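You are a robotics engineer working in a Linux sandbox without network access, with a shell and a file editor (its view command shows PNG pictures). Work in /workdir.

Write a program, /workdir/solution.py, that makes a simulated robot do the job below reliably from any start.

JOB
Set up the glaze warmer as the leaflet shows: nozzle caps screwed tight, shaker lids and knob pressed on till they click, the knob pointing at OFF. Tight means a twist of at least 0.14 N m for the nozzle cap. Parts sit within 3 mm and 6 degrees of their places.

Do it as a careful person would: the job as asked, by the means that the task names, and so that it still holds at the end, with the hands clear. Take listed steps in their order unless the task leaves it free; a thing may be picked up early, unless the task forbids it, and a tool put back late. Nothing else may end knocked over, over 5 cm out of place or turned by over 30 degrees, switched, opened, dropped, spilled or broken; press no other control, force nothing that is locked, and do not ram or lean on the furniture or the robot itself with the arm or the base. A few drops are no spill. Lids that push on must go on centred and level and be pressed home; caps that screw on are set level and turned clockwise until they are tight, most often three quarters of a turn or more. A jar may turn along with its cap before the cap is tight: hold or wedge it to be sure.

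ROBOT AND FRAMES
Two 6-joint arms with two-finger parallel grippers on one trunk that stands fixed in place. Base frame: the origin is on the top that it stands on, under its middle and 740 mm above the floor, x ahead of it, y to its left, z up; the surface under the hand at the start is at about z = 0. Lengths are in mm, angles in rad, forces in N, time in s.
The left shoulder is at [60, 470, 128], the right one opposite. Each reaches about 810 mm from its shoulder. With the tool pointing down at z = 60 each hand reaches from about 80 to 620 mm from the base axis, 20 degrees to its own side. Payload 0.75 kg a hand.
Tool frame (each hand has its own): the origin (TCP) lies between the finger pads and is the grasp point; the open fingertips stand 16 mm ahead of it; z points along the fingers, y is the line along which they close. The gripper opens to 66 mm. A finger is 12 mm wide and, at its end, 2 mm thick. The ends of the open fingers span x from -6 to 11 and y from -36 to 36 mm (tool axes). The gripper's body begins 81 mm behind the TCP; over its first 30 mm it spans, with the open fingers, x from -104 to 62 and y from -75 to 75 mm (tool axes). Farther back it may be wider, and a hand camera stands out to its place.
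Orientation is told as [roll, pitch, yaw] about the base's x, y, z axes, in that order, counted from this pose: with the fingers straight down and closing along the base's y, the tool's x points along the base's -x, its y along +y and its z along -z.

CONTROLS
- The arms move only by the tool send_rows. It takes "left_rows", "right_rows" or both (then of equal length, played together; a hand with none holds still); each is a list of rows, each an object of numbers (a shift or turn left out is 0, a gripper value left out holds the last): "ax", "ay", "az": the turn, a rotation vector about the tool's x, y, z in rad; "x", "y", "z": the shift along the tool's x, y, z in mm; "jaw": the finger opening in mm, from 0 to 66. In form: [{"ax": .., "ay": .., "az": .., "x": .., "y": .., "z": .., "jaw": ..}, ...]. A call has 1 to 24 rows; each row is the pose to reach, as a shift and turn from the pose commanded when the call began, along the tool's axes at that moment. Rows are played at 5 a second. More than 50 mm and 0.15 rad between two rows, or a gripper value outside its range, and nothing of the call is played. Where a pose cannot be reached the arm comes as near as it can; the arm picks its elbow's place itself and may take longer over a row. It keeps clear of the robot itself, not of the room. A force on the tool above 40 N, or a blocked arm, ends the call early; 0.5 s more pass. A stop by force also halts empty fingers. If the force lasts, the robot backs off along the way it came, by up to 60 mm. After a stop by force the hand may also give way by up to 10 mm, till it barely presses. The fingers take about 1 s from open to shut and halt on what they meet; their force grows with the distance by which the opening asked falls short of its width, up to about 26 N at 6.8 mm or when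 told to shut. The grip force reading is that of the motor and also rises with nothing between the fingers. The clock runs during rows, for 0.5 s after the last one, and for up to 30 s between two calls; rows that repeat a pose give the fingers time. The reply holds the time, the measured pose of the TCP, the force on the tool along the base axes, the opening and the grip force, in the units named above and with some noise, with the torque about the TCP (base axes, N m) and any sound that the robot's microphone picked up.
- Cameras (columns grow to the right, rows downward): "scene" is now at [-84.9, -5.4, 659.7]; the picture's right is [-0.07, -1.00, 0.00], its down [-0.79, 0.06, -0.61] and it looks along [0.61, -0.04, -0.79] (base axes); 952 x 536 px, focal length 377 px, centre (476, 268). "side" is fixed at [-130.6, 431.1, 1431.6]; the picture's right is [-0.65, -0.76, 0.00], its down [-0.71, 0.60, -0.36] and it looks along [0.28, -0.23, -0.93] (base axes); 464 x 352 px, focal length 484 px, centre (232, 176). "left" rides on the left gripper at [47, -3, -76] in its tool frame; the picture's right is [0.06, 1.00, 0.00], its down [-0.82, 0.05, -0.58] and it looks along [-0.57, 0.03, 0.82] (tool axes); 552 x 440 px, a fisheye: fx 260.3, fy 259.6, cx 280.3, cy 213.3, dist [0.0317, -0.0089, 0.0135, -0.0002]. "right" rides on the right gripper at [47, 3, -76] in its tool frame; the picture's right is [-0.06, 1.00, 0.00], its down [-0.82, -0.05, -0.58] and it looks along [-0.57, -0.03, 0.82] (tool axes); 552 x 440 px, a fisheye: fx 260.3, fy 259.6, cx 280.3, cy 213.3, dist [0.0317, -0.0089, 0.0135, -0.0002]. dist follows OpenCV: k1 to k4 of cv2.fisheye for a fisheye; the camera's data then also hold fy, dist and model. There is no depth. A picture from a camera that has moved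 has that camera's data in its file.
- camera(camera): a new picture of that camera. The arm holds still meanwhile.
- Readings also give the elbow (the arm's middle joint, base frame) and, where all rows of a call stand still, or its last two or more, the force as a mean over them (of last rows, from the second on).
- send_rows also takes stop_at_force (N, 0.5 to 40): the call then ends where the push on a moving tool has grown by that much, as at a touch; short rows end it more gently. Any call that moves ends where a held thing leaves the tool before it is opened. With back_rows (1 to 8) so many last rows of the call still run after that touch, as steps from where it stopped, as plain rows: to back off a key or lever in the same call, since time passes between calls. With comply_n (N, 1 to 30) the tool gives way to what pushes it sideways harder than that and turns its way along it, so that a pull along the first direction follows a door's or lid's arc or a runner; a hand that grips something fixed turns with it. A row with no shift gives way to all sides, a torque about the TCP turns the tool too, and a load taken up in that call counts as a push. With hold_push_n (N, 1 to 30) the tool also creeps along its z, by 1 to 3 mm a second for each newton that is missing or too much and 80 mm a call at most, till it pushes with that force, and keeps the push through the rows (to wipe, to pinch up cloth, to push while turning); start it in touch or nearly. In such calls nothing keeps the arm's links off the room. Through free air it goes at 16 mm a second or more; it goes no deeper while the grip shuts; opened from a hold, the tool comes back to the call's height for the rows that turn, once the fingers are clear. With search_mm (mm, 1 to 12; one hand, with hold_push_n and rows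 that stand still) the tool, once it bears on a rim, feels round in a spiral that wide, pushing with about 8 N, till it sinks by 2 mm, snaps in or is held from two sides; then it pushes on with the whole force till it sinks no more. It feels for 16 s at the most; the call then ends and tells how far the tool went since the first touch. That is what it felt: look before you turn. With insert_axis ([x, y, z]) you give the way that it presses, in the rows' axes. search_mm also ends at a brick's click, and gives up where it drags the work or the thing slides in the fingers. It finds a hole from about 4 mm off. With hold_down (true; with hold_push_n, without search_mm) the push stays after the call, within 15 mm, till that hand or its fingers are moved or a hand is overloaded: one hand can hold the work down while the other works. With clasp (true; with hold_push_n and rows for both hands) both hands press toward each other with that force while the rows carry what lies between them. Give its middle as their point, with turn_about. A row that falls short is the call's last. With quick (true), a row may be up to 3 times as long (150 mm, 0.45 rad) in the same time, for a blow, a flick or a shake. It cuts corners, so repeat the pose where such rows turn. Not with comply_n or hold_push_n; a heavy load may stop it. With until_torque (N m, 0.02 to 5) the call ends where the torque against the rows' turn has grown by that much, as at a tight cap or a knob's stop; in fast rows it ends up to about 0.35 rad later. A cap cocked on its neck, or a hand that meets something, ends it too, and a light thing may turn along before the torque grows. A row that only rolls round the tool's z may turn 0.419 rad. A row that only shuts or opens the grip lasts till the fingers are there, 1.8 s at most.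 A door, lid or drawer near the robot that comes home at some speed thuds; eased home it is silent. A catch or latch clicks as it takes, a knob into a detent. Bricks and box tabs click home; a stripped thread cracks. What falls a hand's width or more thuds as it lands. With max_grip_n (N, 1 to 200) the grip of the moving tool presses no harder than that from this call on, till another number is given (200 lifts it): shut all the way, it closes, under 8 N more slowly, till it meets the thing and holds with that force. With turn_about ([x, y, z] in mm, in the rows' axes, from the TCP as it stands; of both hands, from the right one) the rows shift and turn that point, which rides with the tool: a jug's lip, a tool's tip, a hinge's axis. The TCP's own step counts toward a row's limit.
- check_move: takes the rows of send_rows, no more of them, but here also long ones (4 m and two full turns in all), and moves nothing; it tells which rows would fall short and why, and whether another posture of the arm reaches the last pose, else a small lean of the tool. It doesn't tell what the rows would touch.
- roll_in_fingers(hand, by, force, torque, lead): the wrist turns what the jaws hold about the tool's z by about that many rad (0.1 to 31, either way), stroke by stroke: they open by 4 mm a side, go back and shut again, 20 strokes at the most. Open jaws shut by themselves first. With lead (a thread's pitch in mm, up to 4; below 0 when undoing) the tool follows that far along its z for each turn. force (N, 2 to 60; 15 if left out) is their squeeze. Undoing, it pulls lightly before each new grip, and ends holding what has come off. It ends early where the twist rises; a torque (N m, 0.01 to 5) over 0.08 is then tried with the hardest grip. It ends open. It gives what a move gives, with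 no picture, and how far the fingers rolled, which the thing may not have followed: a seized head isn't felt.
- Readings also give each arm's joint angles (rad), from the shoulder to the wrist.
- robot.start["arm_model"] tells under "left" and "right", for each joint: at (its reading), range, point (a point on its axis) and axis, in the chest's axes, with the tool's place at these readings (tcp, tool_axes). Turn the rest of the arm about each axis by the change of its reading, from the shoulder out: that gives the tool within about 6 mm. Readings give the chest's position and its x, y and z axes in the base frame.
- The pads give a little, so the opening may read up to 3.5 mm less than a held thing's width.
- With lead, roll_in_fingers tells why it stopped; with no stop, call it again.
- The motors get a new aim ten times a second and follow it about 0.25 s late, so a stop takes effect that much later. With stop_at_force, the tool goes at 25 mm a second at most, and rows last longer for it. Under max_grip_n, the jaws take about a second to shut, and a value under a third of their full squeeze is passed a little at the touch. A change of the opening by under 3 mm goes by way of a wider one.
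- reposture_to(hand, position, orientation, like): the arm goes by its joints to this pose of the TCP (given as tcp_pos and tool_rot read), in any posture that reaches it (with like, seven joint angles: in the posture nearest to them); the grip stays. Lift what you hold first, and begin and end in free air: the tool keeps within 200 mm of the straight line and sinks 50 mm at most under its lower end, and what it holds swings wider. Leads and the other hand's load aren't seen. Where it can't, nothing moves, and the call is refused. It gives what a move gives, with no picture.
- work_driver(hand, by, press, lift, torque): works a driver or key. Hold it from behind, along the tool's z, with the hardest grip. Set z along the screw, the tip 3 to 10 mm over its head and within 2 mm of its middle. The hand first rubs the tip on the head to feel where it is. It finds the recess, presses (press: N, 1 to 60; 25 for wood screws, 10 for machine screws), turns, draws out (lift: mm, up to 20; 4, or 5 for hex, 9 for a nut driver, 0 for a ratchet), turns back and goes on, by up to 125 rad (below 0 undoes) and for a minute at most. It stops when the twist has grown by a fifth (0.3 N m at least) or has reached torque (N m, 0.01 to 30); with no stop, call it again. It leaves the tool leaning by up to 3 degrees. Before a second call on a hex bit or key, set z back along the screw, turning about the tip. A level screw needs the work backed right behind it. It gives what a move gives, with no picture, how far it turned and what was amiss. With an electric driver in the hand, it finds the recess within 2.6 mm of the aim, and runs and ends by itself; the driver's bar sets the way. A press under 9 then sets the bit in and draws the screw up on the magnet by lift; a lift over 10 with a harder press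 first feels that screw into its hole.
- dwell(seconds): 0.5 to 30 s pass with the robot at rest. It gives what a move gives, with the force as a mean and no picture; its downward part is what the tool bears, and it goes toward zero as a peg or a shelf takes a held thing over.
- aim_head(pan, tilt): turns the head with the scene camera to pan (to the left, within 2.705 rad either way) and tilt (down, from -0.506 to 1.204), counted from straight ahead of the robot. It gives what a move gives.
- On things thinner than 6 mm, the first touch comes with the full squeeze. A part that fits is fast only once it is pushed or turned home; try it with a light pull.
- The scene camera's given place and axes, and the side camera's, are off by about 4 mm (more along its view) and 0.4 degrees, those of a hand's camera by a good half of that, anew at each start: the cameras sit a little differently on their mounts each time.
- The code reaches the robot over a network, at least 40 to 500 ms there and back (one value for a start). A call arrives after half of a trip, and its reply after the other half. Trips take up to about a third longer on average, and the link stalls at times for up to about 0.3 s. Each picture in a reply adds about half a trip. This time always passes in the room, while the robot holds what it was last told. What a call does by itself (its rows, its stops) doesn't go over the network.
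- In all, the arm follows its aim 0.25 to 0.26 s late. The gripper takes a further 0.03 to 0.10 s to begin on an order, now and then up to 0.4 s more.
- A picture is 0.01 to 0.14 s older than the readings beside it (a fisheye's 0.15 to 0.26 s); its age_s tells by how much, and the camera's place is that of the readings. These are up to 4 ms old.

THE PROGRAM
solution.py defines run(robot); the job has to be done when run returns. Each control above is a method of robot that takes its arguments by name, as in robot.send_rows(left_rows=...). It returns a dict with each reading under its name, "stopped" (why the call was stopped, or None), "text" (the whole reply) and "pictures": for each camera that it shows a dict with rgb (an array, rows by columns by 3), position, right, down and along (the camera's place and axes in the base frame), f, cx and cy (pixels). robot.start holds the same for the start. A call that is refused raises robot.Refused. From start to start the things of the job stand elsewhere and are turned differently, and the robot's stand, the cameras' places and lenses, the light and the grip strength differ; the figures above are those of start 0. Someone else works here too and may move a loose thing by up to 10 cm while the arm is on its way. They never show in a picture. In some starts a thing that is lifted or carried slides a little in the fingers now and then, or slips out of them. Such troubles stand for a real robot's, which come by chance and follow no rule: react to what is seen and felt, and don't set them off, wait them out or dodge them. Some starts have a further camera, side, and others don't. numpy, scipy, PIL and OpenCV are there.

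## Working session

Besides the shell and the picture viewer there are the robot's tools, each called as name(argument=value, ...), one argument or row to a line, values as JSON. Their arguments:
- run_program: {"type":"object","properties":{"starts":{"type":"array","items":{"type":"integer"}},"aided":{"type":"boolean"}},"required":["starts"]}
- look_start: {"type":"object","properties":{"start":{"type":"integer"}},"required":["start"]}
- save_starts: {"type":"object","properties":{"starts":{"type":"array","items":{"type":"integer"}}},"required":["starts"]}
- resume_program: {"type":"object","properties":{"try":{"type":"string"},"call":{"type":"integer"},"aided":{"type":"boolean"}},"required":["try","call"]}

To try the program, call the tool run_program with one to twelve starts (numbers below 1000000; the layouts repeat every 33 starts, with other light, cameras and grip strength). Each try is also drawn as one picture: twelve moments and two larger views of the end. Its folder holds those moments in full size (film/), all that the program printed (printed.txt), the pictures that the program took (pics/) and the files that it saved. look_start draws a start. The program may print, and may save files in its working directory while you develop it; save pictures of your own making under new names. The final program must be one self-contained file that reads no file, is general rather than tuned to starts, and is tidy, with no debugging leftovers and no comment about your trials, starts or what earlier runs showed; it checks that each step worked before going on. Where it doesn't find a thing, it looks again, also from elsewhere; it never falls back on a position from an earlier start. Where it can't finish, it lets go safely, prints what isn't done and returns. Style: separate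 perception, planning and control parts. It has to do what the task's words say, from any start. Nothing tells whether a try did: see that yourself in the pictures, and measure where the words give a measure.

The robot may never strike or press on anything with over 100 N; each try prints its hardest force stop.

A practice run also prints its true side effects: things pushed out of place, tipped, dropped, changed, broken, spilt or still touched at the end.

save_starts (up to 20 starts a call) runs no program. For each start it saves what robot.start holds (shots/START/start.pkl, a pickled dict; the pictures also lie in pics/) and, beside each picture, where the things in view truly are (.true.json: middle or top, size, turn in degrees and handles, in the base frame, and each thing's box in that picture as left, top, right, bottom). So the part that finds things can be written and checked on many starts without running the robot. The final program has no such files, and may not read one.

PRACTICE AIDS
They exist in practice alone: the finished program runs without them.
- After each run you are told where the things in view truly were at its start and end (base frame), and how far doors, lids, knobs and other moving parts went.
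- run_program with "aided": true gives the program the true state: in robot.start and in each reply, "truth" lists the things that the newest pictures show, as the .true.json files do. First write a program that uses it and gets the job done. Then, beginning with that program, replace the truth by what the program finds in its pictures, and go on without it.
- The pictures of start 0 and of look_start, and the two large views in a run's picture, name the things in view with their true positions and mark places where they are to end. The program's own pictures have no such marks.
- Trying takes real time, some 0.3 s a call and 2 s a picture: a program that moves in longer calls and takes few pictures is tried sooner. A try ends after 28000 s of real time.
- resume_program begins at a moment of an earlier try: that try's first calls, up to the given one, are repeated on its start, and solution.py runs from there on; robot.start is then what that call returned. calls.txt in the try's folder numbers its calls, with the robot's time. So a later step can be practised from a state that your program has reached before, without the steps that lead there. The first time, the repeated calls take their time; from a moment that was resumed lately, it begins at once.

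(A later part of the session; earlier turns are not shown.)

```bash
cd /workdir; ls runs; for r in 13 21 8; do echo == $r; grep -E "PLAN|peck|SEATED|PRINT|EXP" runs/005_start$r/notes.txt | cut -c1-150; done
```

```text
003_start0
004_start1
004_start12
004_start13
004_start19
004_start22
004_start28
004_start31
004_start33
004_start6
004_start7
005_start13
005_start21
005_start4
005_start8
006_start13
006_start21
006_start4
006_start8
== 13
24 70 PLAN water insert left final cost 1.0 lean 13 0 [492.2 427.5  52.6]
61 113  peck [ 0.1  0.1  0.0  0.1 -0.3 -0.6] miss [ -0.1  -0.0  -0.2  -0.5  -0.4 -48.7]
67 119  SEATED water insert [-2.1 -0.8 -0.8  1.5 -3.7 -1.2]
67 119 PLAN well plate left final cost 0.5 lean 0 0 [316.7 365.9  30.5]
103 162  peck [ 0.1 -0.1  0.1  0.1  0.1  2.3] miss [-0.1  0.0  0.0  0.2 -0.2 -3.8]
109 168  SEATED well plate [-0.0  0.4  0.1  0.8  0.0  1.4]
109 168 PLAN thermometer right final cost 3.7 lean 33 45 [ 242.7 -321.8   22.3]
144 212  peck [ -1.3   1.0   0.2   1.3   0.4 -15.2] miss [  1.3  -1.2  -0.0  -0.2   1.4 -20.1]
150 218  SEATED thermometer [ 0.7  0.7  0.0 -0.2  0.4  1.5]
150 218 PLAN pandan bottle left final cost 0.0 lean 0 0 [113.9   9.9  56.7]
189 268  peck [-0.4 -0.0  0.0  0.2 -0.7  1.0] miss [  0.3  -0.0   0.0  -0.6   1.7 -51.5]
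195 274  SEATED pandan bottle [ 0.3  0.3  0.1  0.5  1.2 -3.0]
195 274 PLAN cap of the pandan bottle right [110.0 -80.0   0.0] cost 13.0 lean 0 0 [ 402.4 -152.5   32.8]
210 300 PLAN cap of the pandan bottle right final cost 3.4 lean 7 7 [111.8 -82.4  20.9]
244 341  peck [ 0.4 -0.2  0.1 -0.1 -0.1  6.5] miss [ 0.5 -0.4 -0.0 -0.3  0.2 -5.3]
248 382  EXP roll miss [ -0.1   6.1   0.0   9.9   6.6 -44.5] F [7.4, 19.1, 8.9] T [-0.36, 0.16, 0.0] lead [0.0 0.0 0.0 0.0 0.0 0.0] gap 65.9 0.1
251 384  SEATED cap of the pandan bottle [ 1.0  0.9  0.0 -1.4  0.7 -1.1]
252 389 PRINT real 728 waiting 635 calls 252 pics 69 clock 389.2
== 21
24 70 PLAN yellow shaker right final cost 1.2 lean 15 15 [ 140.4 -228.7   29.9]
66 125  peck [ 0.1  0.2 -0.1  1.1  0.8  4.3] miss [ -0.7  -0.4   0.0  -0.1  -0.9 -10.5]
76 136 PRINT stopped in row 4 (right hand): the force on the tool passed its limit at 50 N (the readings are from after the stop); the commanded pose 
80 144 PLAN yellow shaker left [430.0 120.0  12.0] cost 16.1 lean 41 60 [222.8  89.9  65.4]
84 153 PRINT the yellow shaker is no longer where it was
86 160 PRINT the yellow shaker isn't to be seen
86 160 PLAN blue shaker right final cost 0.0 lean 0 0 [ 240.6 -331.7   41.5]
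121 202  peck [ 0.3 -0.4  0.1  1.3  0.6  6.1] miss [ -0.3   0.2   0.0  -0.7  -1.2 -11.7]
146 228  peck [ 0.2  0.1 -0.0  0.3  1.4 -0.3] miss [-0.0  0.3 -0.0  0.1 -1.2 -5.3]
152 234  SEATED blue shaker [0.0 0.0 0.0 0.0 0.0 0.0]
152 234 PLAN lid of the yellow shaker right final cost 2.1 lean 0 0 [ 294.2 -108.6   19.7]
168 258 PRINT stopped in row 4 (right hand): the force on the tool passed its limit at 40 N (the readings are from after the stop); the commanded pose
170 261 PLAN lid of the yellow shaker right final cost 2.1 lean 0 0 [ 293.5 -205.1   19.8]
209 310  peck [-0.5  0.2  0.0  0.1 -1.7 -0.1] miss [ 1.0 -0.4  0.0 -0.1  1.7 -2.2]
213 313  EXP press0 miss [  4.7 -13.3  -0.0  -3.1   2.8   2.1] F [3.0, 7.6, 2.5] T [-0.36, 0.17, 0.04] lead [ 0.2 -5.2  9.9 -3.8 -6.3 -0.4] gap 41.2 3
214 314  EXP press1 miss [  4.4 -13.2   0.0  -3.6   2.2   2.6] F [8.8, 18.1, 8.7] T [-0.43, 0.24, 0.13] lead [ 1.0 -1.6 15.3 -5.1 -9.5 -0.7] gap 41.2 
215 315  EXP press2 miss [  4.0 -13.1  -0.0  -4.8   1.1   3.9] F [11.1, 23.4, 13.0] T [-0.45, 0.21, 0.15] lead [  2.6  -1.1  23.5  -5.6 -11.8   2.7] g
216 317  EXP press3 miss [  3.6 -13.0  -0.0  -5.5   0.4   4.3] F [10.4, 25.7, 14.7] T [-0.41, 0.16, 0.15] lead [  3.4   5.0  24.4  -6.2 -10.3   2.7] g
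217 318  EXP press4 miss [  3.2 -12.8   0.0  -6.7   0.5   6.0] F [8.7, 16.8, 11.5] T [-0.38, 0.25, 0.1] lead [ 5.2 11.9 19.5 -5.6 -5.8  5.8] gap 41.1 
218 319  EXP press5 miss [  2.8 -12.5  -0.0  -7.6   0.2   7.1] F [10.8, 25.7, 17.9] T [-0.68, 0.07, 0.1] lead [ 5.8 19.1 16.2 -4.3 -1.7  0.9] gap 41.1
219 319  EXP after miss [ 2.8 -5.3  0.0 -9.3  0.7  5.5] F [10.8, 25.7, 17.9] T [-0.68, 0.07, 0.1] lead [ 6.3 19.3 16.1 -5.5 -2.7  1.7] gap 41.1 31.5
223 324  SEATED lid of the yellow shaker [-0.2 -1.0 -0.0 -3.9  0.5 -1.9]
223 324 PLAN lid of the blue shaker right final cost 1.9 lean 0 0 [ 305.6 -317.1   19.9]
262 372  peck [-0.4  0.3 -0.0  0.0  0.8 -3.9] miss [-6.6  2.2 -0.0 -0.5 -0.1  2.1]
266 375  EXP press0 miss [-0.6 -2.2 -0.0 -0.7  1.7  7.9] F [10.9, 34.1, 7.6] T [-0.28, 0.13, -0.05] lead [ -1.1 -23.0  11.5   0.9  -5.7  -2.3] gap 41.
267 376  EXP press1 miss [-0.9 -2.0  0.0 -1.1  1.2  9.3] F [9.6, 28.5, 6.5] T [-0.32, 0.06, -0.01] lead [ -1.4 -20.7  16.5   2.7  -7.1  -2.4] gap 41.7
268 377  EXP press2 miss [-1.0 -2.1 -0.0 -1.0  1.1 13.3] F [9.8, 33.8, 8.1] T [-0.31, 0.03, -0.04] lead [ -0.7 -21.6  19.0   0.4  -7.7  -4.1] gap 41.7
269 378  EXP press3 miss [-1.1 -2.1  0.0 -1.0  1.9 16.4] F [10.3, 33.3, 8.3] T [-0.32, 0.08, 0.0] lead [ -0.3 -17.0  13.6   0.4  -5.7  -3.8] gap 41.7 
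270 379  EXP press4 miss [-1.3 -2.0  0.0 -1.5  1.8 16.9] F [10.3, 30.3, 10.2] T [-0.39, 0.16, 0.02] lead [  0.4 -17.8  27.5   0.3 -15.2  -2.5] gap 41.
271 380  EXP press5 miss [-1.8 -1.9  0.0 -1.7  2.0 17.5] F [11.5, 29.6, 11.9] T [-0.39, 0.15, -0.02] lead [ 1.1 -7.7 20.9 -0.1 -9.5 -3.5] gap 41.7 33.
272 380  EXP after miss [-8.4  2.7 -0.0 -1.9  3.0 12.6] F [11.5, 29.6, 11.9] T [-0.39, 0.15, -0.02] lead [  1.2  -8.0  21.4   1.3 -10.0  -3.8] gap 41.
276 385  SEATED lid of the blue shaker [ 3.4  0.4  0.0 -1.2 -0.4  4.8]
276 385 PLAN heat knob right final cost 14.7 lean 30 30 [395.4 -36.2  22.2]
299 419  peck [ 0.3  0.3  0.1 -0.6  0.1  5.6] miss [-0.6  0.7  0.9  0.9 -0.6 -9.4]
303 423  EXP press0 miss [-0.6  1.2  0.6  3.6  0.1  0.7] F [6.7, 7.6, 17.0] T [-0.64, 0.33, 0.31] lead [  0.6  21.1  14.6  -9.2 -23.0  -7.4] gap 12.0 
304 424  EXP press1 miss [-0.9  1.1  0.7  3.5 -0.0  0.7] F [7.7, 6.2, 21.4] T [-0.79, 0.31, 0.3] lead [  2.6  28.6  14.0 -13.8 -25.8  -7.0] gap 12.0 3
305 425  EXP press2 miss [-1.1  1.2  0.7  3.4 -0.2  0.7] F [6.7, 5.2, 24.5] T [-1.08, 0.19, 0.41] lead [  2.5  34.7  17.1 -13.6 -31.1 -10.2] gap 12.0 
306 426  EXP press3 miss [-1.3  1.2  0.7  3.4 -0.3  0.8] F [6.8, 4.2, 27.5] T [-1.25, 0.09, 0.49] lead [  2.8  41.2  19.2 -14.4 -35.5 -12.9] gap 12.0 
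307 427  EXP press4 miss [-1.3  1.3  0.8  3.3 -0.2  0.8] F [5.7, 3.6, 32.3] T [-1.58, 0.02, 0.56] lead [  2.8  47.4  22.0 -14.4 -41.5 -17.4] gap 12.0 
308 428  EXP press5 miss [-1.8  1.6  1.0  3.1 -0.6  0.8] F [7.9, 4.1, 36.5] T [-1.85, -0.13, 0.63] lead [  3.0  58.5  17.1 -15.1 -37.5 -19.7] gap 12.0
309 428  EXP after miss [-2.3 -0.2  1.1  7.7 -1.5  2.9] F [7.9, 4.1, 36.5] T [-1.85, -0.13, 0.63] lead [  2.6  57.7  18.9 -14.6 -37.3 -19.5] gap 12.0 
313 432  SEATED heat knob [ 0.3  0.4  1.2  0.5  0.1 -0.6]
315 440 PRINT real 894 waiting 781 calls 315 pics 79 clock 440.1
== 8
24 73 PLAN water insert left final cost 0.1 lean 0 0 [433.1 359.2  53.8]
64 126  peck [-0.2 -0.0  0.1  0.1  0.4  4.3] miss [  0.1   0.1  -0.1   0.7  -0.4 -53.8]
93 157  peck [-0.4 -0.1 -0.0 -0.6 -0.0  4.2] miss [  0.4   0.1  -0.1   0.5   0.7 -54.7]
121 187  peck [-0.2 -0.0  0.1 -0.8  0.3  2.5] miss [  0.1  -0.2   0.1   0.9  -0.9 -52.4]
127 195  SEATED water insert [-0.8  1.7 -1.4 -2.4 -0.7 -7.8]
127 195 PLAN well plate left final cost 0.4 lean 0 0 [319.1 317.0  30.6]
140 217 PRINT stopped in row 3 (left hand): the force on the tool passed its limit at 40 N (the readings are from after the stop); the commanded pose 
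144 224 PLAN well plate left final cost 1.6 lean 16 0 [320.8  25.2 126.7]
183 278  peck [-0.0 -0.0 -0.2 -0.3  0.1 -0.6] miss [ 0.1  0.1 -0.1 -0.6 -1.1 -2.0]
189 285  SEATED well plate [ 0.5  0.4 -0.0 -1.2 -0.8 -1.7]
189 285 PLAN thermometer right [ 447.6 -200.0   14.0] cost 14.8 lean 15 2 [ 489.9 -290.1   10.3]
206 318 PLAN thermometer right final cost 3.4 lean 33 45 [ 414.3 -201.4   22.1]
232 364 PRINT stopped in row 4 (right hand): the force on the tool passed its limit at 43 N (the readings are from after the stop); the commanded pose
234 367 PRINT                ~~~~~~~~~~~^^
234 367 PRINT real 731 waiting 639 calls 234 pics 59 clock 367.4
```

```bash
cd /workdir; cat dev/ba2.py | head -70; cat dev/joints.py; cat dev/exp.py
```

```text
exec(open('/workdir/dev/ba1.py').read().split("if __name__")[0])
from scipy.spatial import cKDTree
import copy
def ba(out,P,blurs,fixed=(),intr=True):
  Pi=copy.deepcopy(P)
  idx={}; n=0
  for k in P:
    idx[k]=np.arange(n,n+len(P[k])); n+=len(P[k])
  for run,B,pics,tr in out:
    for o in B+pics:
        idx[id(o)]=np.arange(n,n+6); n+=6
        if not hasattr(o,'given'): o.given=o.pose
    for h in('scene','left','right'): idx[run,h]=np.arange(n,n+3); n+=3
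    for p in pics:
        if not hasattr(p,'f0'): p.f0=p.focal.copy(); p.m0=p.middle.copy()
  for blur in blurs:
    D={}
    for k in P:
        def feat(p):
            S=build(k,p,0); t=unit(np.vstack([s.spans for s in S])); return np.c_[np.vstack([s.points for s in S]),3*abs(t),1.*np.vstack([s.sides.sum(1) for s in S])]
        f=feat(P[k]); d=[]
        for a in P[k]:
            for eps in (.05,-.05):
                g=feat({**P[k],a:P[k][a]+eps})
                if len(g)==len(f): break
            dd=(g[cKDTree(g).query(f)[1],:3]-f[:,:3])/eps; dd[length(dd)>4]=0; d.append(dd)
        D[k]=cKDTree(f[:,:3]),np.stack(d,1)
    H=np.zeros((n,n)); g=np.zeros(n); cache={}; tot=np.zeros(3)
    def prior(i,info,e): H[np.ix_(i,i)]+=info; g[i]-=info@e
    for k in P: prior(idx[k],np.diag([1e5 if (k,a) in fixed else 1/4 for a in P[k]]),np.array([P[k][a]-Pi[k][a] for a in P[k]]))
    for run,B,pics,tr in out:
        for b in B:
            if (b.kind,b.col) not in cache: cache[b.kind,b.col]=build(b.kind,P[b.kind],b.col)
            b.solids=cache[b.kind,b.col]
            C=spread([1e-5,1e-5,1e-5],[5,5,.01]) if b.kind=='station' else spread([1e-4,1e-4,.4*DEG],[.2,.2,.02])
            if b.kind=='knob': C=spread([1e-4,1e-4,.4*DEG],[1,1,.02])
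            prior(idx[id(b)],np.linalg.inv(getattr(b,'C',C)),twist_between(b.given,b.pose))
        for h in('scene','left','right'):
            p=[p for p in pics if p.cam==h]
            prior(idx[run,h],np.diag([1e4,.1,.1] if intr else [1e12,1e6,1e6]),np.r_[p[0].focal[0]/p[0].f0[0]-1,p[0].middle-p[0].m0] if p else np.zeros(3))
        for p in pics:
            prior(idx[id(p)],np.linalg.inv(spread(.4*DEG,4) if p.cam=='scene' else spread(3*DEG,8)),twist_between(p.given,p.pose)); p.n=0
            for b in B:
                c=Contour(p,b,B,700 if b.kind=='station' else 200)
                if len(c)<4: continue
                c.scan(np.ceil(2.5*blur+1)); pts,gaps,w,rates=c.match(blur)
                tot+=[w.sum(),len(w),(w*gaps**2).sum()]; p.n+=w.sum()
                tree,d=D[b.kind]; dl=d[tree.query(c.points)[1]]
                J=np.c_[cross(pts-b.pose[:3,3],rates),rates,-cross(pts-p.eye,rates),-rates,np.einsum('nkj,nj->nk',dl,rates@b.pose[:3,:3]),((c.pixels-p.middle)*c.normals).sum(1),c.normals]
                i=np.r_[idx[id(b)],idx[id(p)],idx[b.kind],idx[run,p.cam]]; w=w*np.minimum(c.extent/8,1)/(.3+.25*blur)**2
                H[np.ix_(i,i)]+=J.T@(J*w[:,None]); g[i]+=J.T@(gaps*w)
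    s=np.linalg.solve(H,g)*1.15
    for k in P:
        for a,v in zip(P[k],s[idx[k]]): P[k][a]=round(float(P[k][a]+np.clip(v,-1.5,1.5)),2)
    for run,B,pics,tr in out:
        for o in B+pics: o.pose=twisted(o.pose,s[idx[id(o)]])
        for p in pics: e=s[idx[run,p.cam]]; p.focal=p.focal*(1+e[0]); p.middle=p.middle+e[1:]
    print(blur,'match %.3f rms %.3f'%(tot[0]/tot[1],np.sqrt(tot[2]/tot[0])),flush=True)
  for k in P: print(k,' '.join(f'{a}={v:.1f}' for a,v in P[k].items()))
  for run,B,pics,tr in out:
    print(run[5:],B[0].pose[:2,3]-B[0].given[:2,3],*[np.r_[100*(p.focal[0]/p.f0[0]-1),p.middle-p.m0] for h in('scene','left','right') for p in [p for p in pics if p.cam==h][:1]])
if __name__=='__main__':
  out=pickle.load(open('dev/ba1.pkl','rb')); P=copy.deepcopy(P0)
  P['station'].update(ri=21,ro=24,rz=48)
  ba(out,P,(2.5,2.5,2,2,2,2,1.5,1.5,1.5,1.2,1.2,1,1,1,1,.8,.8,.8))
  pickle.dump((out,P),open('dev/ba2.pkl','wb'))
  run,B,pics,tr=out[0]
  mont([draw(pics[i],B,1.5) for i in (9,20)],2,'v/a.png')
import sys; sys.path.insert(0,'/workdir/dev')
from lib import *
from view import load_run
def series(run):
    d,log,sn,files=load_run(run); st=log[0][2]; out=[]
    H={h:Hand(h,st) for h in('left','right')}; C={h:H[h].chain.forward(H[h].joints) for h in H}
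    for i,(n,a,r) in enumerate(log[1:],1):
        if n=='camera':
            h=a['camera']
            if h in H:
                H[h].agree_with(camera_pose(r['pictures'][h])@inverse(H[h].told_mount)); out.append(dict(i=i,h=h,t=r.get('clock'),q=H[h].joints,c=H[h].chain.solve(C[h]),pic=1,act=0))
            continue
        for h in H:
            H[h].read(r); rows=a.get(h+'_rows')
            if rows: w=rows[-1]; C[h]=C[h]@pose(turn([w.get(k,0) for k in('ax','ay','az')]),[w.get(k,0) for k in'xyz'])
            if n=='reposture_to' and a['hand']==h: C[h]=pose(Rotation.from_euler('xyz',a['orientation']).as_matrix()@DOWN,a['position'])
            if r['stopped']: C[h]=H[h].chain.forward(H[h].joints)
            J=H[h].chain.jacobian(H[h].joints); tau=-J.T@np.r_[r[h+'_torque'],np.array(r[h+'_force'])/1e3]
            out.append(dict(i=i,h=h,t=r['clock'],q=H[h].joints,c=H[h].chain.solve(C[h]),tau=tau,pic=0,act=bool(rows),enc=np.delete(r[h+'_joint angles'],2),qp=H[h].chain.solve(tool_pose(r,h)),rows=len(rows or ())))
    return out
if __name__=='__main__':
    S=series(sys.argv[1]); np.set_printoptions(formatter={'float':lambda x:'%6.1f'%x})
    for h in('left','right'):
        s=[x for x in S if x['h']==h and x['act'] and x['i']>24]; L=np.array([x['c']-x['q'] for x in s]); T=np.array([x['tau'] for x in s])
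        A=np.c_[L,np.ones(len(L))]; K=np.linalg.lstsq(A,T,rcond=None)[0]; print(K.T); print('res mrad',(T-A@K).std(0)/np.diag(K)*1e3)
        if h==sys.argv[2]: kp=np.diag(K)
    s=[x for x in S if x['h']==sys.argv[2] and int(sys.argv[3])<=x['i']<=int(sys.argv[4])]; q0=s[-1]['q']
    for x in s: print(x['i'],x['t'],'c',(x['c']-q0)*1e3,'q',(x['q']-q0)*1e3,*(('enc-q',(x['enc']-x['q'])*1e3,'tau',x['tau']/kp*1e3) if not x['pic'] else ()))
def jrun(job):
    rng=np.random.default_rng(0); W=np.array([3,20,10,5,7,6])*1e-3
    hand=job.world.hands[0]; arm=job.drives.arms[hand]; other=job.drives.arms[job.world.hands[1]]
    other.move([np.r_[other.hand.joints[0],PARKED[1:5],other.hand.joints[5]],PARKED])
    def absolute(q):
        T=hand.chain.forward(q); arm.command=q.copy()
        job.drives.call('reposture_to',hand=hand.name,position=T[:3,3].tolist(),orientation=Rotation.from_matrix(T[:3,:3]@DOWN).as_euler('xyz').tolist(),like=np.insert(q,2,0).tolist())
    q0=hand.chain.solve(pose(DOWN,(300,60,170))); arm.move([q0]); absolute(q0); out=[]
    def rec(tag,t=None): out.append((tag,DEV.clock,arm.command-q0,hand.joints-q0,None if t is None else t-q0,DEV.last['left_force']))
    if DEV.start in (8,13):
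        for j in (2,4,0,3,1):
            for s in [1]*14+[-1]*24:
                q=arm.command+np.eye(6)[j]*s*max(W[j]/4.5,.001)
                arm.send([q]*2) if DEV.start==8 else absolute(q); rec(j)
    if DEV.start==21:
        for tag,amp in dict(d1=[2,-1.8,1.6,-1.4,1.2,-1,.8,-.6,.4,-.2,0,0],d2=np.repeat([1.6,-1.4,1.2,-1,.8,-.6,.3,0],2)).items():
            for i in range(28):
                t=q0+rng.uniform(-1,1,6)*.008; arm.send([t+a*W for a in amp]); rec(tag,t)
    if DEV.start==4:
        D=np.array([1,-1,1,1,-1,1])
        for tag,back in dict(r1=[12,12,0,0],r2=[12,12,8,5,2.5,1,0,0],r3=[5,5,0,0]).items():
            for i in range(28):
                t=q0+rng.uniform(-1,1,6)*.004; arm.send([t-D*b*1e-3+D*W*(1 if k>1 else -1) for k,b in enumerate(back)]); rec(tag,t)
                if i%4==0: job.drives.call('dwell',seconds=1.5); rec(tag+'w',t)
    pickle.dump(out,open('out.pkl','wb'))
Job.run=jrun
```

```bash
cd /workdir; grep -E " pic | aim" runs/005_start21/notes.txt | awk '{print $1,$3,$5,$6}' | grep pic | tr '\n' ';' | cut -c1-1500; echo; grep -E " pic " runs/005_start13/notes.txt | awk '{print $1,$5}' | tr '\n' ';'
```

```text
26 pic yellow shaker;28 pic yellow shaker;34 pic yellow shaker;36 pic yellow shaker;42 pic yellow shaker;48 pic yellow shaker;54 pic yellow shaker;60 pic yellow shaker;67 pic yellow shaker;69 pic yellow shaker;75 pic yellow shaker;82 pic yellow shaker;84 pic yellow shaker;88 pic blue shaker;90 pic blue shaker;96 pic blue shaker;98 pic blue shaker;104 pic blue shaker;109 pic blue shaker;112 pic blue shaker;116 pic blue shaker;122 pic blue shaker;124 pic blue shaker;127 pic blue shaker;132 pic blue shaker;137 pic blue shaker;142 pic blue shaker;147 pic blue shaker;149 pic blue shaker;152 pic blue shaker;154 pic shaker lid;156 pic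 shaker lid;162 pic shaker lid;164 pic shaker lid;172 pic shaker lid;174 pic shaker lid;180 pic shaker lid;182 pic shaker lid;188 pic shaker lid;194 pic shaker lid;200 pic shaker lid;206 pic shaker lid;210 pic shaker lid;212 pic shaker lid;219 pic shaker lid;223 pic shaker lid;225 pic shaker lid;227 pic shaker lid;233 pic shaker lid;235 pic shaker lid;241 pic shaker lid;246 pic shaker lid;251 pic shaker lid;257 pic shaker lid;263 pic shaker lid;265 pic shaker lid;272 pic shaker lid;276 pic shaker lid;278 pic heat knob;280 pic heat knob;286 pic heat knob;288 pic heat knob;293 pic heat knob;298 pic heat knob;300 pic heat knob;302 pic heat knob;309 pic heat knob;313 pic heat knob;

26 water;28 water;34 water;36 water;41 water;46 water;51 water;56 water;62 water;64 water;67 water;69 well;71 well;75 well;77 well;83 well;88 well;93 well;98 well;104 well;106 well;109 well;112 thermometer;114 thermometer;119 thermometer;121 thermometer;127 thermometer;133 thermometer;138 thermometer;143 thermometer;145 thermometer;147 thermometer;150 thermometer;153 pandan;155 pandan;161 pandan;163 pandan;169 pandan;174 pandan;179 pandan;184 pandan;190 pandan;192 pandan;195 pandan;198 nozzle;200 nozzle;204 nozzle;206 nozzle;210 nozzle;212 nozzle;214 nozzle;219 nozzle;221 nozzle;227 nozzle;232 nozzle;234 nozzle;239 nozzle;245 nozzle;247 nozzle;251 nozzle;
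```

```bash
cd /workdir; python3 dev/view.py 005_21 90,116,227,257 140,90,420,340 3 r
```

```text
(no output)
```

View /workdir/v/a.png

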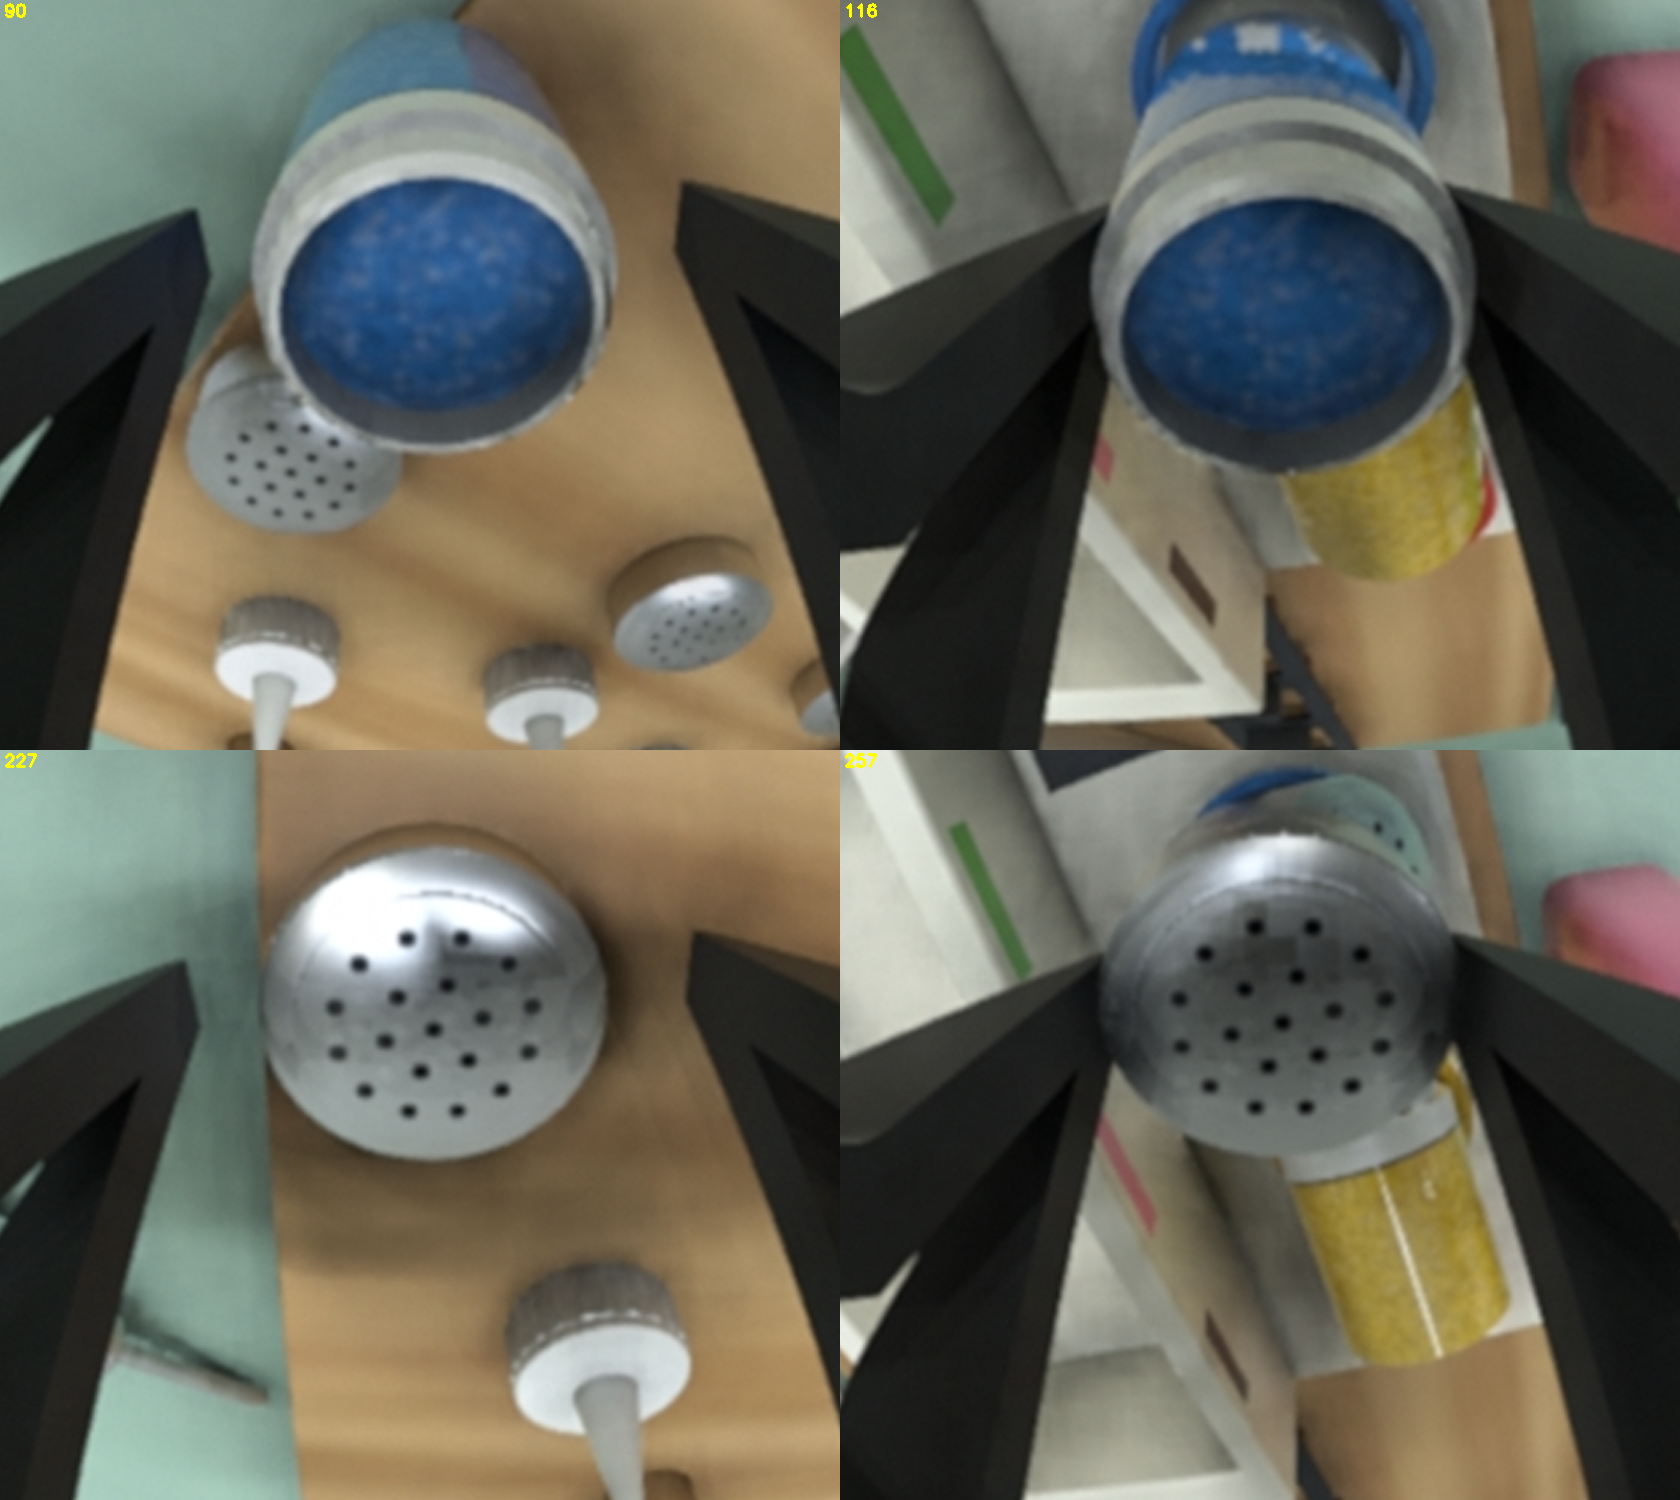

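```bash
cd /workdir; python3 dev/view.py 005_13 56,93,184,239 - 1.5 r
```

```text
(no output)
```

View /workdir/v/a.png

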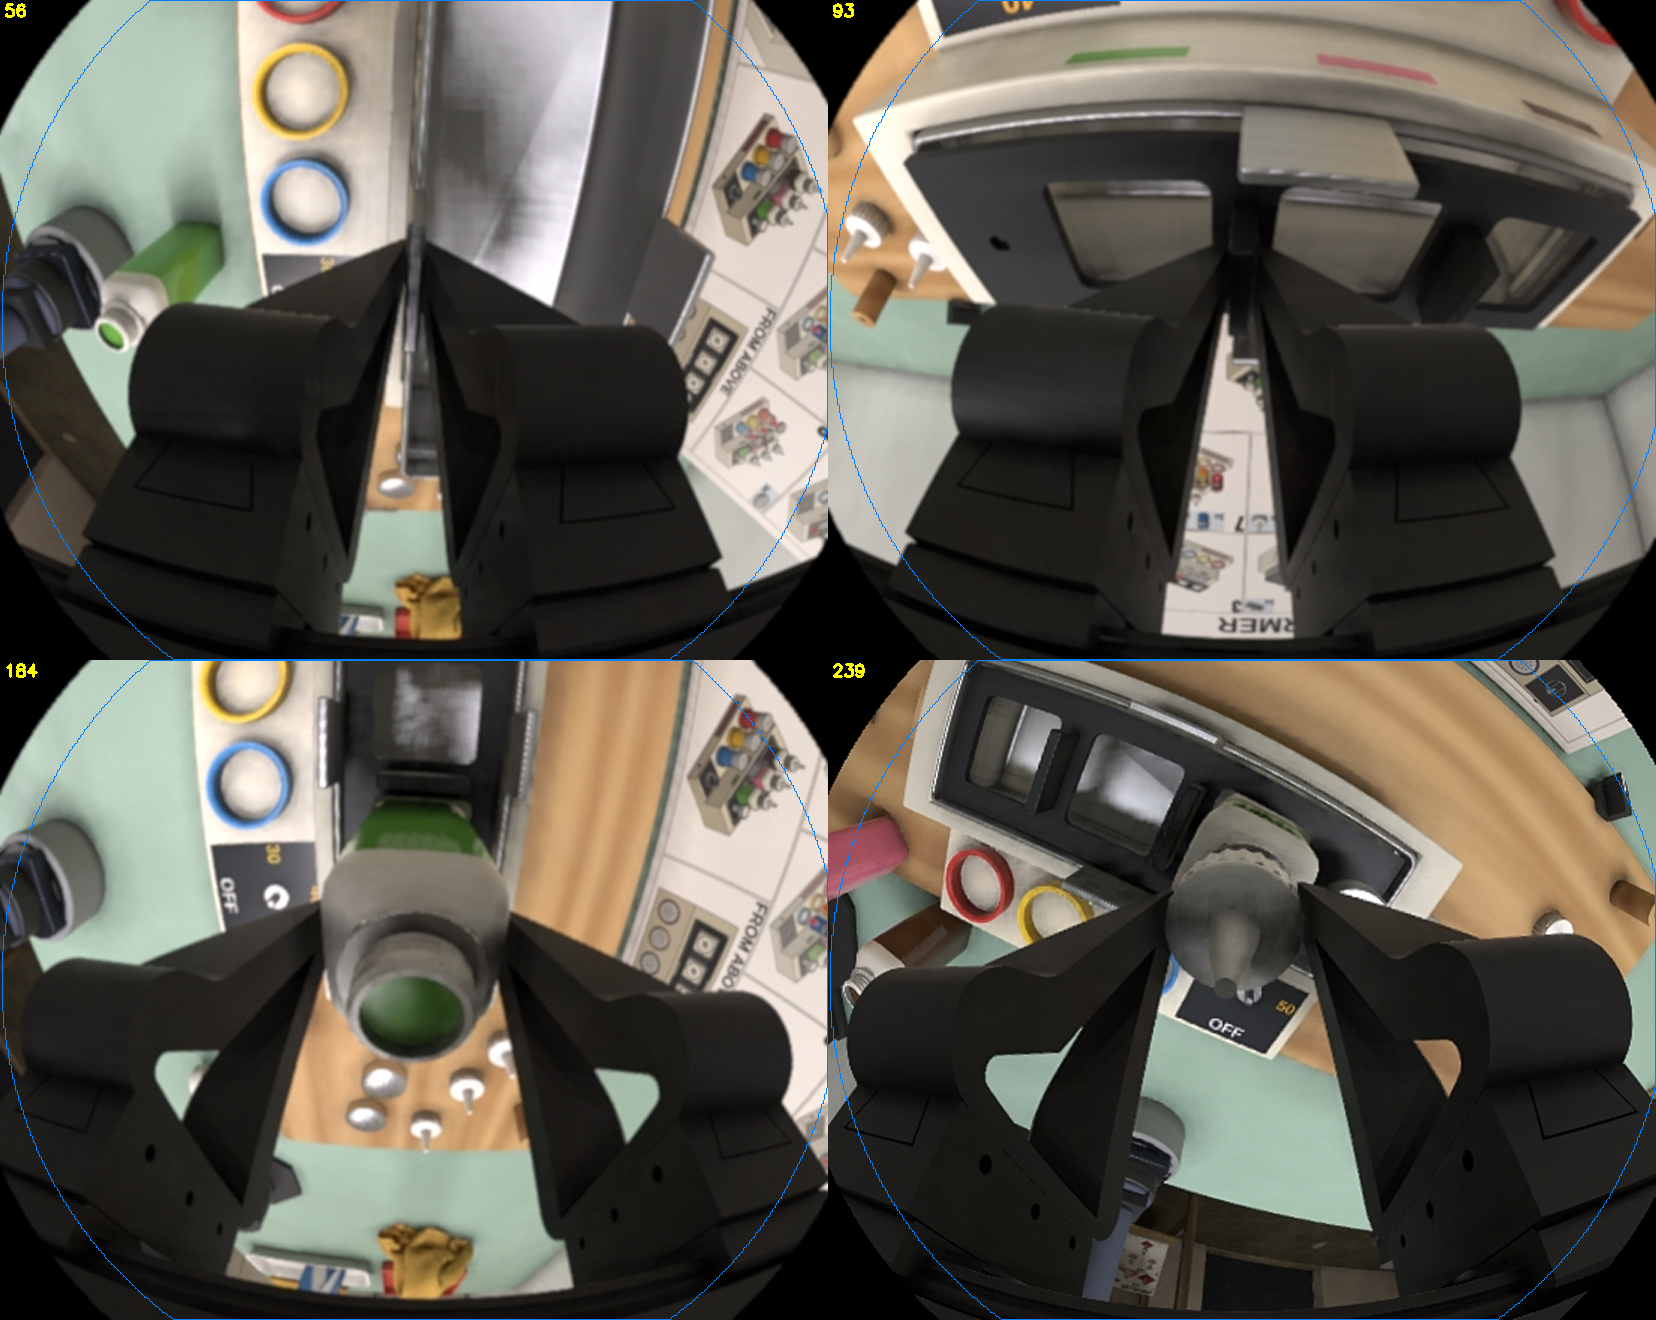

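```bash
cd /workdir; grep -E " pic " runs/005_start8/notes.txt | head -26 | cut -c1-140; echo; grep -E " pic " runs/005_start13/notes.txt | head -22 | cut -c1-140; cat dev/pshapes.py | head -50
```

```text
26 77    pic 10 water insert true [157.0 327.0  55.0] tilt 0 yaw 93.0 est-true [-0.6  0.5 -1.1] tilt 0.2
28 79    pic 11 water insert true [157.0 327.0  55.0] tilt 0 yaw 93.0 est-true [-0.5  1.4 -1.1] tilt 0.2
34 86    pic 12 water insert true [153.0 327.0  63.0] tilt 2 yaw 93.0 est-true [-0.4  1.6 -2.2] tilt 2.3
36 92    pic 13 water insert true [ 43.0  -1.0 130.0] tilt 3 yaw 89.0 est-true [-0.8  0.7 -1.8] tilt 3.6
42 99    pic 14 water insert true [ 43.0  -2.0 137.0] tilt 2 yaw 90.0 est-true [-0.5  1.1 -0.6] tilt 2.5
47 105    pic 15 water insert true [ 42.0  -6.0 131.0] tilt 5 yaw 89.0 est-true [-0.7  2.4 -4.3] tilt 2.6
53 112    pic 16 water insert true [ 41.0  -4.0 139.0] tilt 2 yaw 89.0 est-true [-0.5  1.2 -2.3] tilt 2.0
59 118    pic 17 water insert true [ 43.0  -2.0 139.0] tilt 2 yaw 89.0 est-true [-0.0  1.1 -1.4] tilt 1.7
65 126    pic 18 water insert true [ 41.0  -2.0 132.0] tilt 1 yaw 89.0 est-true [-0.1  1.5 -2.5] tilt 0.9
67 128    pic 19 water insert true [ 39.0  -4.0 138.0] tilt 1 yaw 89.0 est-true [ 0.4  1.0 -3.9] tilt 1.3
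73 134    pic 20 water insert true [ 40.0  -2.0 138.0] tilt 1 yaw 90.0 est-true [ 0.5  0.4 -4.1] tilt 0.2
78 139    pic 21 water insert true [ 40.0  -2.0 141.0] tilt 2 yaw 90.0 est-true [ 0.9  0.6 -3.3] tilt 2.0
83 145    pic 22 water insert true [ 40.0  -2.0 140.0] tilt 1 yaw 89.0 est-true [-0.1  1.2 -4.3] tilt 1.1
88 150    pic 23 water insert true [ 42.0  -3.0 139.0] tilt 1 yaw 89.0 est-true [-0.8  1.5 -2.5] tilt 0.6
94 157    pic 24 water insert true [ 42.0  -3.0 134.0] tilt 2 yaw 89.0 est-true [-0.7  1.5 -3.0] tilt 0.8
96 159    pic 25 water insert true [ 42.0  -4.0 137.0] tilt 2 yaw 89.0 est-true [ 0.0  1.1 -3.1] tilt 1.5
102 166    pic 26 water insert true [ 43.0  -1.0 140.0] tilt 1 yaw 90.0 est-true [-0.7  1.0 -3.1] tilt 1.0
107 171    pic 27 water insert true [ 42.0  -2.0 139.0] tilt 2 yaw 89.0 est-true [-0.2  1.0 -2.8] tilt 1.0
112 176    pic 28 water insert true [ 41.0   0.0 140.0] tilt 1 yaw 89.0 est-true [-0.3  1.2 -2.7] tilt 0.7
117 182    pic 29 water insert true [ 42.0  -1.0 138.0] tilt 1 yaw 89.0 est-true [ 0.1  0.8 -3.1] tilt 0.7
122 187    pic 30 water insert true [ 42.0  -1.0 133.0] tilt 1 yaw 89.0 est-true [-1.0  0.9 -3.1] tilt 0.7
124 191    pic 31 water insert true [ 44.0  -3.0 105.0] tilt 16 yaw 90.0 est-true [-2.4  2.0 -0.7] tilt 13.1
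127 195    pic 32 water insert true [ 44.0  -3.0 105.0] tilt 16 yaw 90.0 est-true [ -0.9   3.0 -20.5] tilt 1.9
129 199    pic 33 well plate true [ 45.0 285.0  31.0] tilt 0 yaw -90.0 est-true [ 0.6  1.3 -0.3] tilt 0.1
131 202    pic 34 well plate true [ 45.0 285.0  31.0] tilt 0 yaw -90.0 est-true [ 0.3  0.9 -0.1] tilt 0.1
135 207    pic 35 well plate true [ 44.0 286.0  48.0] tilt 0 yaw -90.0 est-true [1.2 1.4 0.7] tilt 0.2

26 74    pic 10 water insert true [218.0 346.0  53.0] tilt 13 yaw -81.0 est-true [ 0.6 -1.2 -0.9] tilt 12.2
28 76    pic 11 water insert true [218.0 346.0  53.0] tilt 13 yaw -81.0 est-true [-1.4 -0.2 -1.1] tilt 12.5
34 83    pic 12 water insert true [215.0 347.0  66.0] tilt 13 yaw -81.0 est-true [-1.5  1.1 -1.2] tilt 13.0
36 88    pic 13 water insert true [ 42.0   1.0 135.0] tilt 2 yaw -90.0 est-true [-1.0  0.3 -1.5] tilt 1.8
41 93    pic 14 water insert true [ 42.0   0.0 138.0] tilt 0 yaw -90.0 est-true [-1.2  0.6 -1.8] tilt 0.3
46 98    pic 15 water insert true [ 42.0   0.0 138.0] tilt 0 yaw -90.0 est-true [-1.8  0.4 -1.2] tilt 0.2
51 102    pic 16 water insert true [ 43.0   0.0 136.0] tilt 0 yaw -90.0 est-true [-1.0  0.4 -1.5] tilt 0.6
56 107    pic 17 water insert true [ 43.0   0.0 138.0] tilt 0 yaw -90.0 est-true [-1.7  0.4 -0.8] tilt 0.7
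62 113    pic 18 water insert true [ 43.0   0.0 127.0] tilt 0 yaw -90.0 est-true [-1.2  0.5 -1.3] tilt 0.1
64 116    pic 19 water insert true [42.0  1.0 77.0] tilt 0 yaw -90.0 est-true [-1.1  0.8 -0.3] tilt 0.8
67 119    pic 20 water insert true [42.0  1.0 77.0] tilt 0 yaw -90.0 est-true [-1.0  1.2  0.9] tilt 2.2
69 124    pic 21 well plate true [ 45.0 285.0  31.0] tilt 0 yaw -90.0 est-true [ 0.7  1.2 -0.4] tilt 0.2
71 126    pic 22 well plate true [ 45.0 285.0  31.0] tilt 0 yaw -90.0 est-true [ 0.7  0.5 -0.1] tilt 0.2
75 130    pic 23 well plate true [ 46.0 285.0  48.0] tilt 0 yaw -89.0 est-true [1.8 0.7 0.5] tilt 0.2
77 134    pic 24 well plate true [ 40.0   0.0 144.0] tilt 1 yaw -89.0 est-true [-0.6  0.1  0.2] tilt 0.8
83 140    pic 25 well plate true [ 43.0   2.0 110.0] tilt 23 yaw -90.0 est-true [-0.3 -0.3 -0.8] tilt 23.5
88 147    pic 26 well plate true [ 41.0   0.0 112.0] tilt 1 yaw -90.0 est-true [ 0.1  0.5 -1.3] tilt 1.6
93 152    pic 27 well plate true [ 41.0   0.0 111.0] tilt 1 yaw -90.0 est-true [ 0.0 -0.2 -1.5] tilt 0.4
98 156    pic 28 well plate true [ 41.0   0.0 111.0] tilt 1 yaw -90.0 est-true [-0.1  0.1 -0.6] tilt 0.1
104 162    pic 29 well plate true [ 41.0   1.0 103.0] tilt 1 yaw -90.0 est-true [ 0.2 -0.0 -0.5] tilt 0.4
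106 164    pic 30 well plate true [ 41.0   1.0 101.0] tilt 0 yaw -90.0 est-true [ 0.4 -0.2 -1.4] tilt 0.3
109 168    pic 31 well plate true [41.0  1.0 97.0] tilt 0 yaw -90.0 est-true [-0.4 -0.3 -0.5] tilt 0.4
FISHEYE_CIRCLE=280; EDGE_SLOPE=0.05
(TABLE,WOOD,CREAM,WHITE,STEEL,BLACK,BROWN,PINK,GREEN,RED,YELLOW,BLUE,PAN,UNKNOWN)=range(14)
GROUND_TONES=np.array([(5.05,-.125,.13),(4.92,.22,.345)])
exec(open("/workdir/dev/colours.py").read())
P0=dict(
 station=dict(hx=93,hy=136,deck=40,step=-5,top=83,cx0=5,cx1=84,cy=114,floor=20,rx=-54,ry=39,rp=60,ri=22,ro=25.5,rz=47,dx0=-88,dx1=-13,dy0=-127,dy1=-58,kx=-48,ky=-92,kr=8,kz=42,sr=3,sz=52,bx=47,by=0,bhx=155,bhy=420,px=167,py=-330,pr=12,pz=55),
 insert=dict(hx=111.5,hy=38,h=66,tab=16,H=86,wall=2,ledge=6,lz=56,fl=2),
 plate=dict(hx=107.5,hy=33.5,t=4,H=22,w0=-76,wp=60,wh=23,fin=2,fy=18,hole=91,hr=3.5),
 bottle=dict(h=21,r=7,z1=80,z2=93,z3=102,r3=14.5,rn=13,H=118,ri=10.5),
 shaker=dict(r=20,z1=44,z2=50,rn=19,H=60,ri=16.5),
 cap=dict(r=16.3,h=17,rt=15.3,rn=5.5,r2=2,H=42,ri=13.5),
 lid=dict(r=21.5,h=12,r2=19,h2=15,H=16),
 thermo=dict(rs=2.5,z1=42,r1=7,z2=65,r2=16.5,H=77),
 knob=dict(r=16,h=6,w=6.5,x0=-14.5,x1=10,x2=19,H=21,l0=4,l1=17.5,lw=1.5))
def build(n,p,col=None):
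    p=type('P',(),p)
    if n=='station':
        return [blocks([(1,-p.hx,p.hx,-p.hy,p.hy,12,p.deck),(1,p.step,p.hx,-p.hy,p.hy,12,p.top),(0,p.cx0,p.cx1,-p.cy,p.cy,p.floor,p.top)],CREAM,4),
          *[lathe([(p.ro,p.deck,c),(p.ro,p.rz,c),(p.ri,p.rz,c),(p.ri,p.deck,c)],(p.rx,p.ry+k*p.rp,0)) for k,c in((1,RED),(0,YELLOW),(-1,BLUE))],
          patch(p.dx0,p.dx1,p.dy0,p.dy1,p.deck+.3,BLACK),
          lathe([(p.kr,p.deck,STEEL),(p.kr,p.kz,STEEL),(p.sr,p.kz,STEEL),(p.sr,p.sz,STEEL),(0,p.sz,STEEL)],(p.kx,p.ky,0),4),
          lathe([(10,0,WOOD,p.bhx-10,p.bhy-10),(10,12,WOOD,p.bhx-10,p.bhy-10),(0,12,WOOD)],(p.bx,p.by,0),3,7.3),
          lathe([(p.pr,12,WOOD),(p.pr,p.pz,WOOD),(3.5,p.pz,BLACK),(0,p.pz,BLACK)],(p.px,p.py,0),5)]
    if n=='insert':
        a,b=p.hx-p.wall,p.hy-p.wall
        return [blocks([(1,-p.hx,p.hx,-p.hy,p.hy,0,p.h),(1,-p.tab,p.tab,-p.hy,p.hy,0,p.H),(0,-a,a,-b,b,p.lz,p.H),(0,-a+p.ledge,a-p.ledge,-b,b,p.fl,p.H)],PAN,4.1)]
    if n=='plate':
        return [blocks([(1,-p.hx,p.hx,-p.hy,p.hy,0,p.t)]+[(0,p.w0+k*p.wp-p.wh,p.w0+k*p.wp+p.wh,-p.wh,p.wh,0,p.t) for k in range(3)]+[(1,p.w0+k*p.wp-p.fin,p.w0+k*p.wp+p.fin,-p.fy,p.fy,0,p.H) for k in (.5,1.5)],BLACK,4.1),
           lathe([(p.hr,p.t+.05,BLACK),(0,p.t+.05,BLACK)],(p.hole,0,0),4)]
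    if n=='bottle':
        f=(p.h-p.r,)*2
        return [lathe([(0,0,col),(p.r,0,col,*f),(p.r,p.z1,WHITE,*f),(p.r,p.z2,WHITE,*f),(p.r3,p.z3,WHITE),(p.rn,p.z3+1.5,WHITE),(p.rn,p.H,WHITE),(p.ri,p.H,col),(0,p.H-1,col)],steps=5)]
    if n=='shaker':
        return [lathe([(0,0,col),(p.r,0,col),(p.r,p.z1,WHITE),(p.r,p.z2,WHITE),(p.rn,p.z2+1.5,WHITE),(p.rn,p.H,WHITE),(p.ri,p.H,col),(0,p.H-1,col)])]
    if n=='cap':
        return [lathe([(0,14,WHITE),(p.ri,14,WHITE),(p.ri,0,WHITE),(p.r,0,WHITE),(p.r,p.h,WHITE),(p.rn,p.h+1,WHITE),(p.r2,p.H,WHITE),(0,p.H,WHITE)])]
    if n=='lid':
        return [lathe([(0,0,STEEL),(p.r,0,STEEL),(p.r,p.h,STEEL),(p.r2,p.h2,STEEL),(0,p.H,STEEL)])]
    if n=='thermo':
        return [lathe([(0,0,STEEL),(p.rs,4,STEEL),(p.rs,p.z1,STEEL),(p.r1,p.z1,STEEL),(p.r1,p.z2,STEEL),(p.r2,p.z2,STEEL),(p.r2,p.H,STEEL),(0,p.H,STEEL)],steps=6)]
    if n=='knob':
        return [lathe([(0,0,BLACK),(p.r,0,BLACK),(p.r,p.h,BLACK),(0,p.h,BLACK)]),
          hull([(x,y,z) for x,y in((p.x0,-p.w),(p.x0,p.w),(p.x1,-p.w),(p.x1,p.w),(p.x2,0)) for z in(p.h,p.H)],BLACK),
          patch(p.l0,p.l1,-p.lw,p.lw,p.H+.2,WHITE)]
KIND={'water insert':('insert',None),'well plate':('plate',None),'chocolate glaze bottle':('bottle',BROWN),'strawberry glaze bottle':('bottle',PINK),'pandan glaze bottle':('bottle',GREEN),
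'red sugar shaker':('shaker',RED),'yellow sugar shaker':('shaker',YELLOW),'blue sugar shaker':('shaker',BLUE),'dial thermometer':('thermo',None),'nozzle cap':('cap',None),'shaker lid':('lid',None),'heat knob':('knob',None)}
def finger(s):
    return [hull([(x,s*y,z) for x,y,z in pts],BLACK) for pts in (
      [(9.5,0,16),(0,0,16),(9.5,2,16),(0,2,16),(-21,5,-55),(-21,22,-55),(20,22,-34),(20.5,6,-36)],
      [(x,y,z) for y in(7,24) for x,z in((20,-36),(27,-47),(28,-57),(21,-82),(-17,-82),(-17,-55))])]
```

```bash
cd /workdir; python3 dev/view.py 005_13 26,67,109,005_8:26 0,0,552,330 1.5 r
```

```text
(no output)
```

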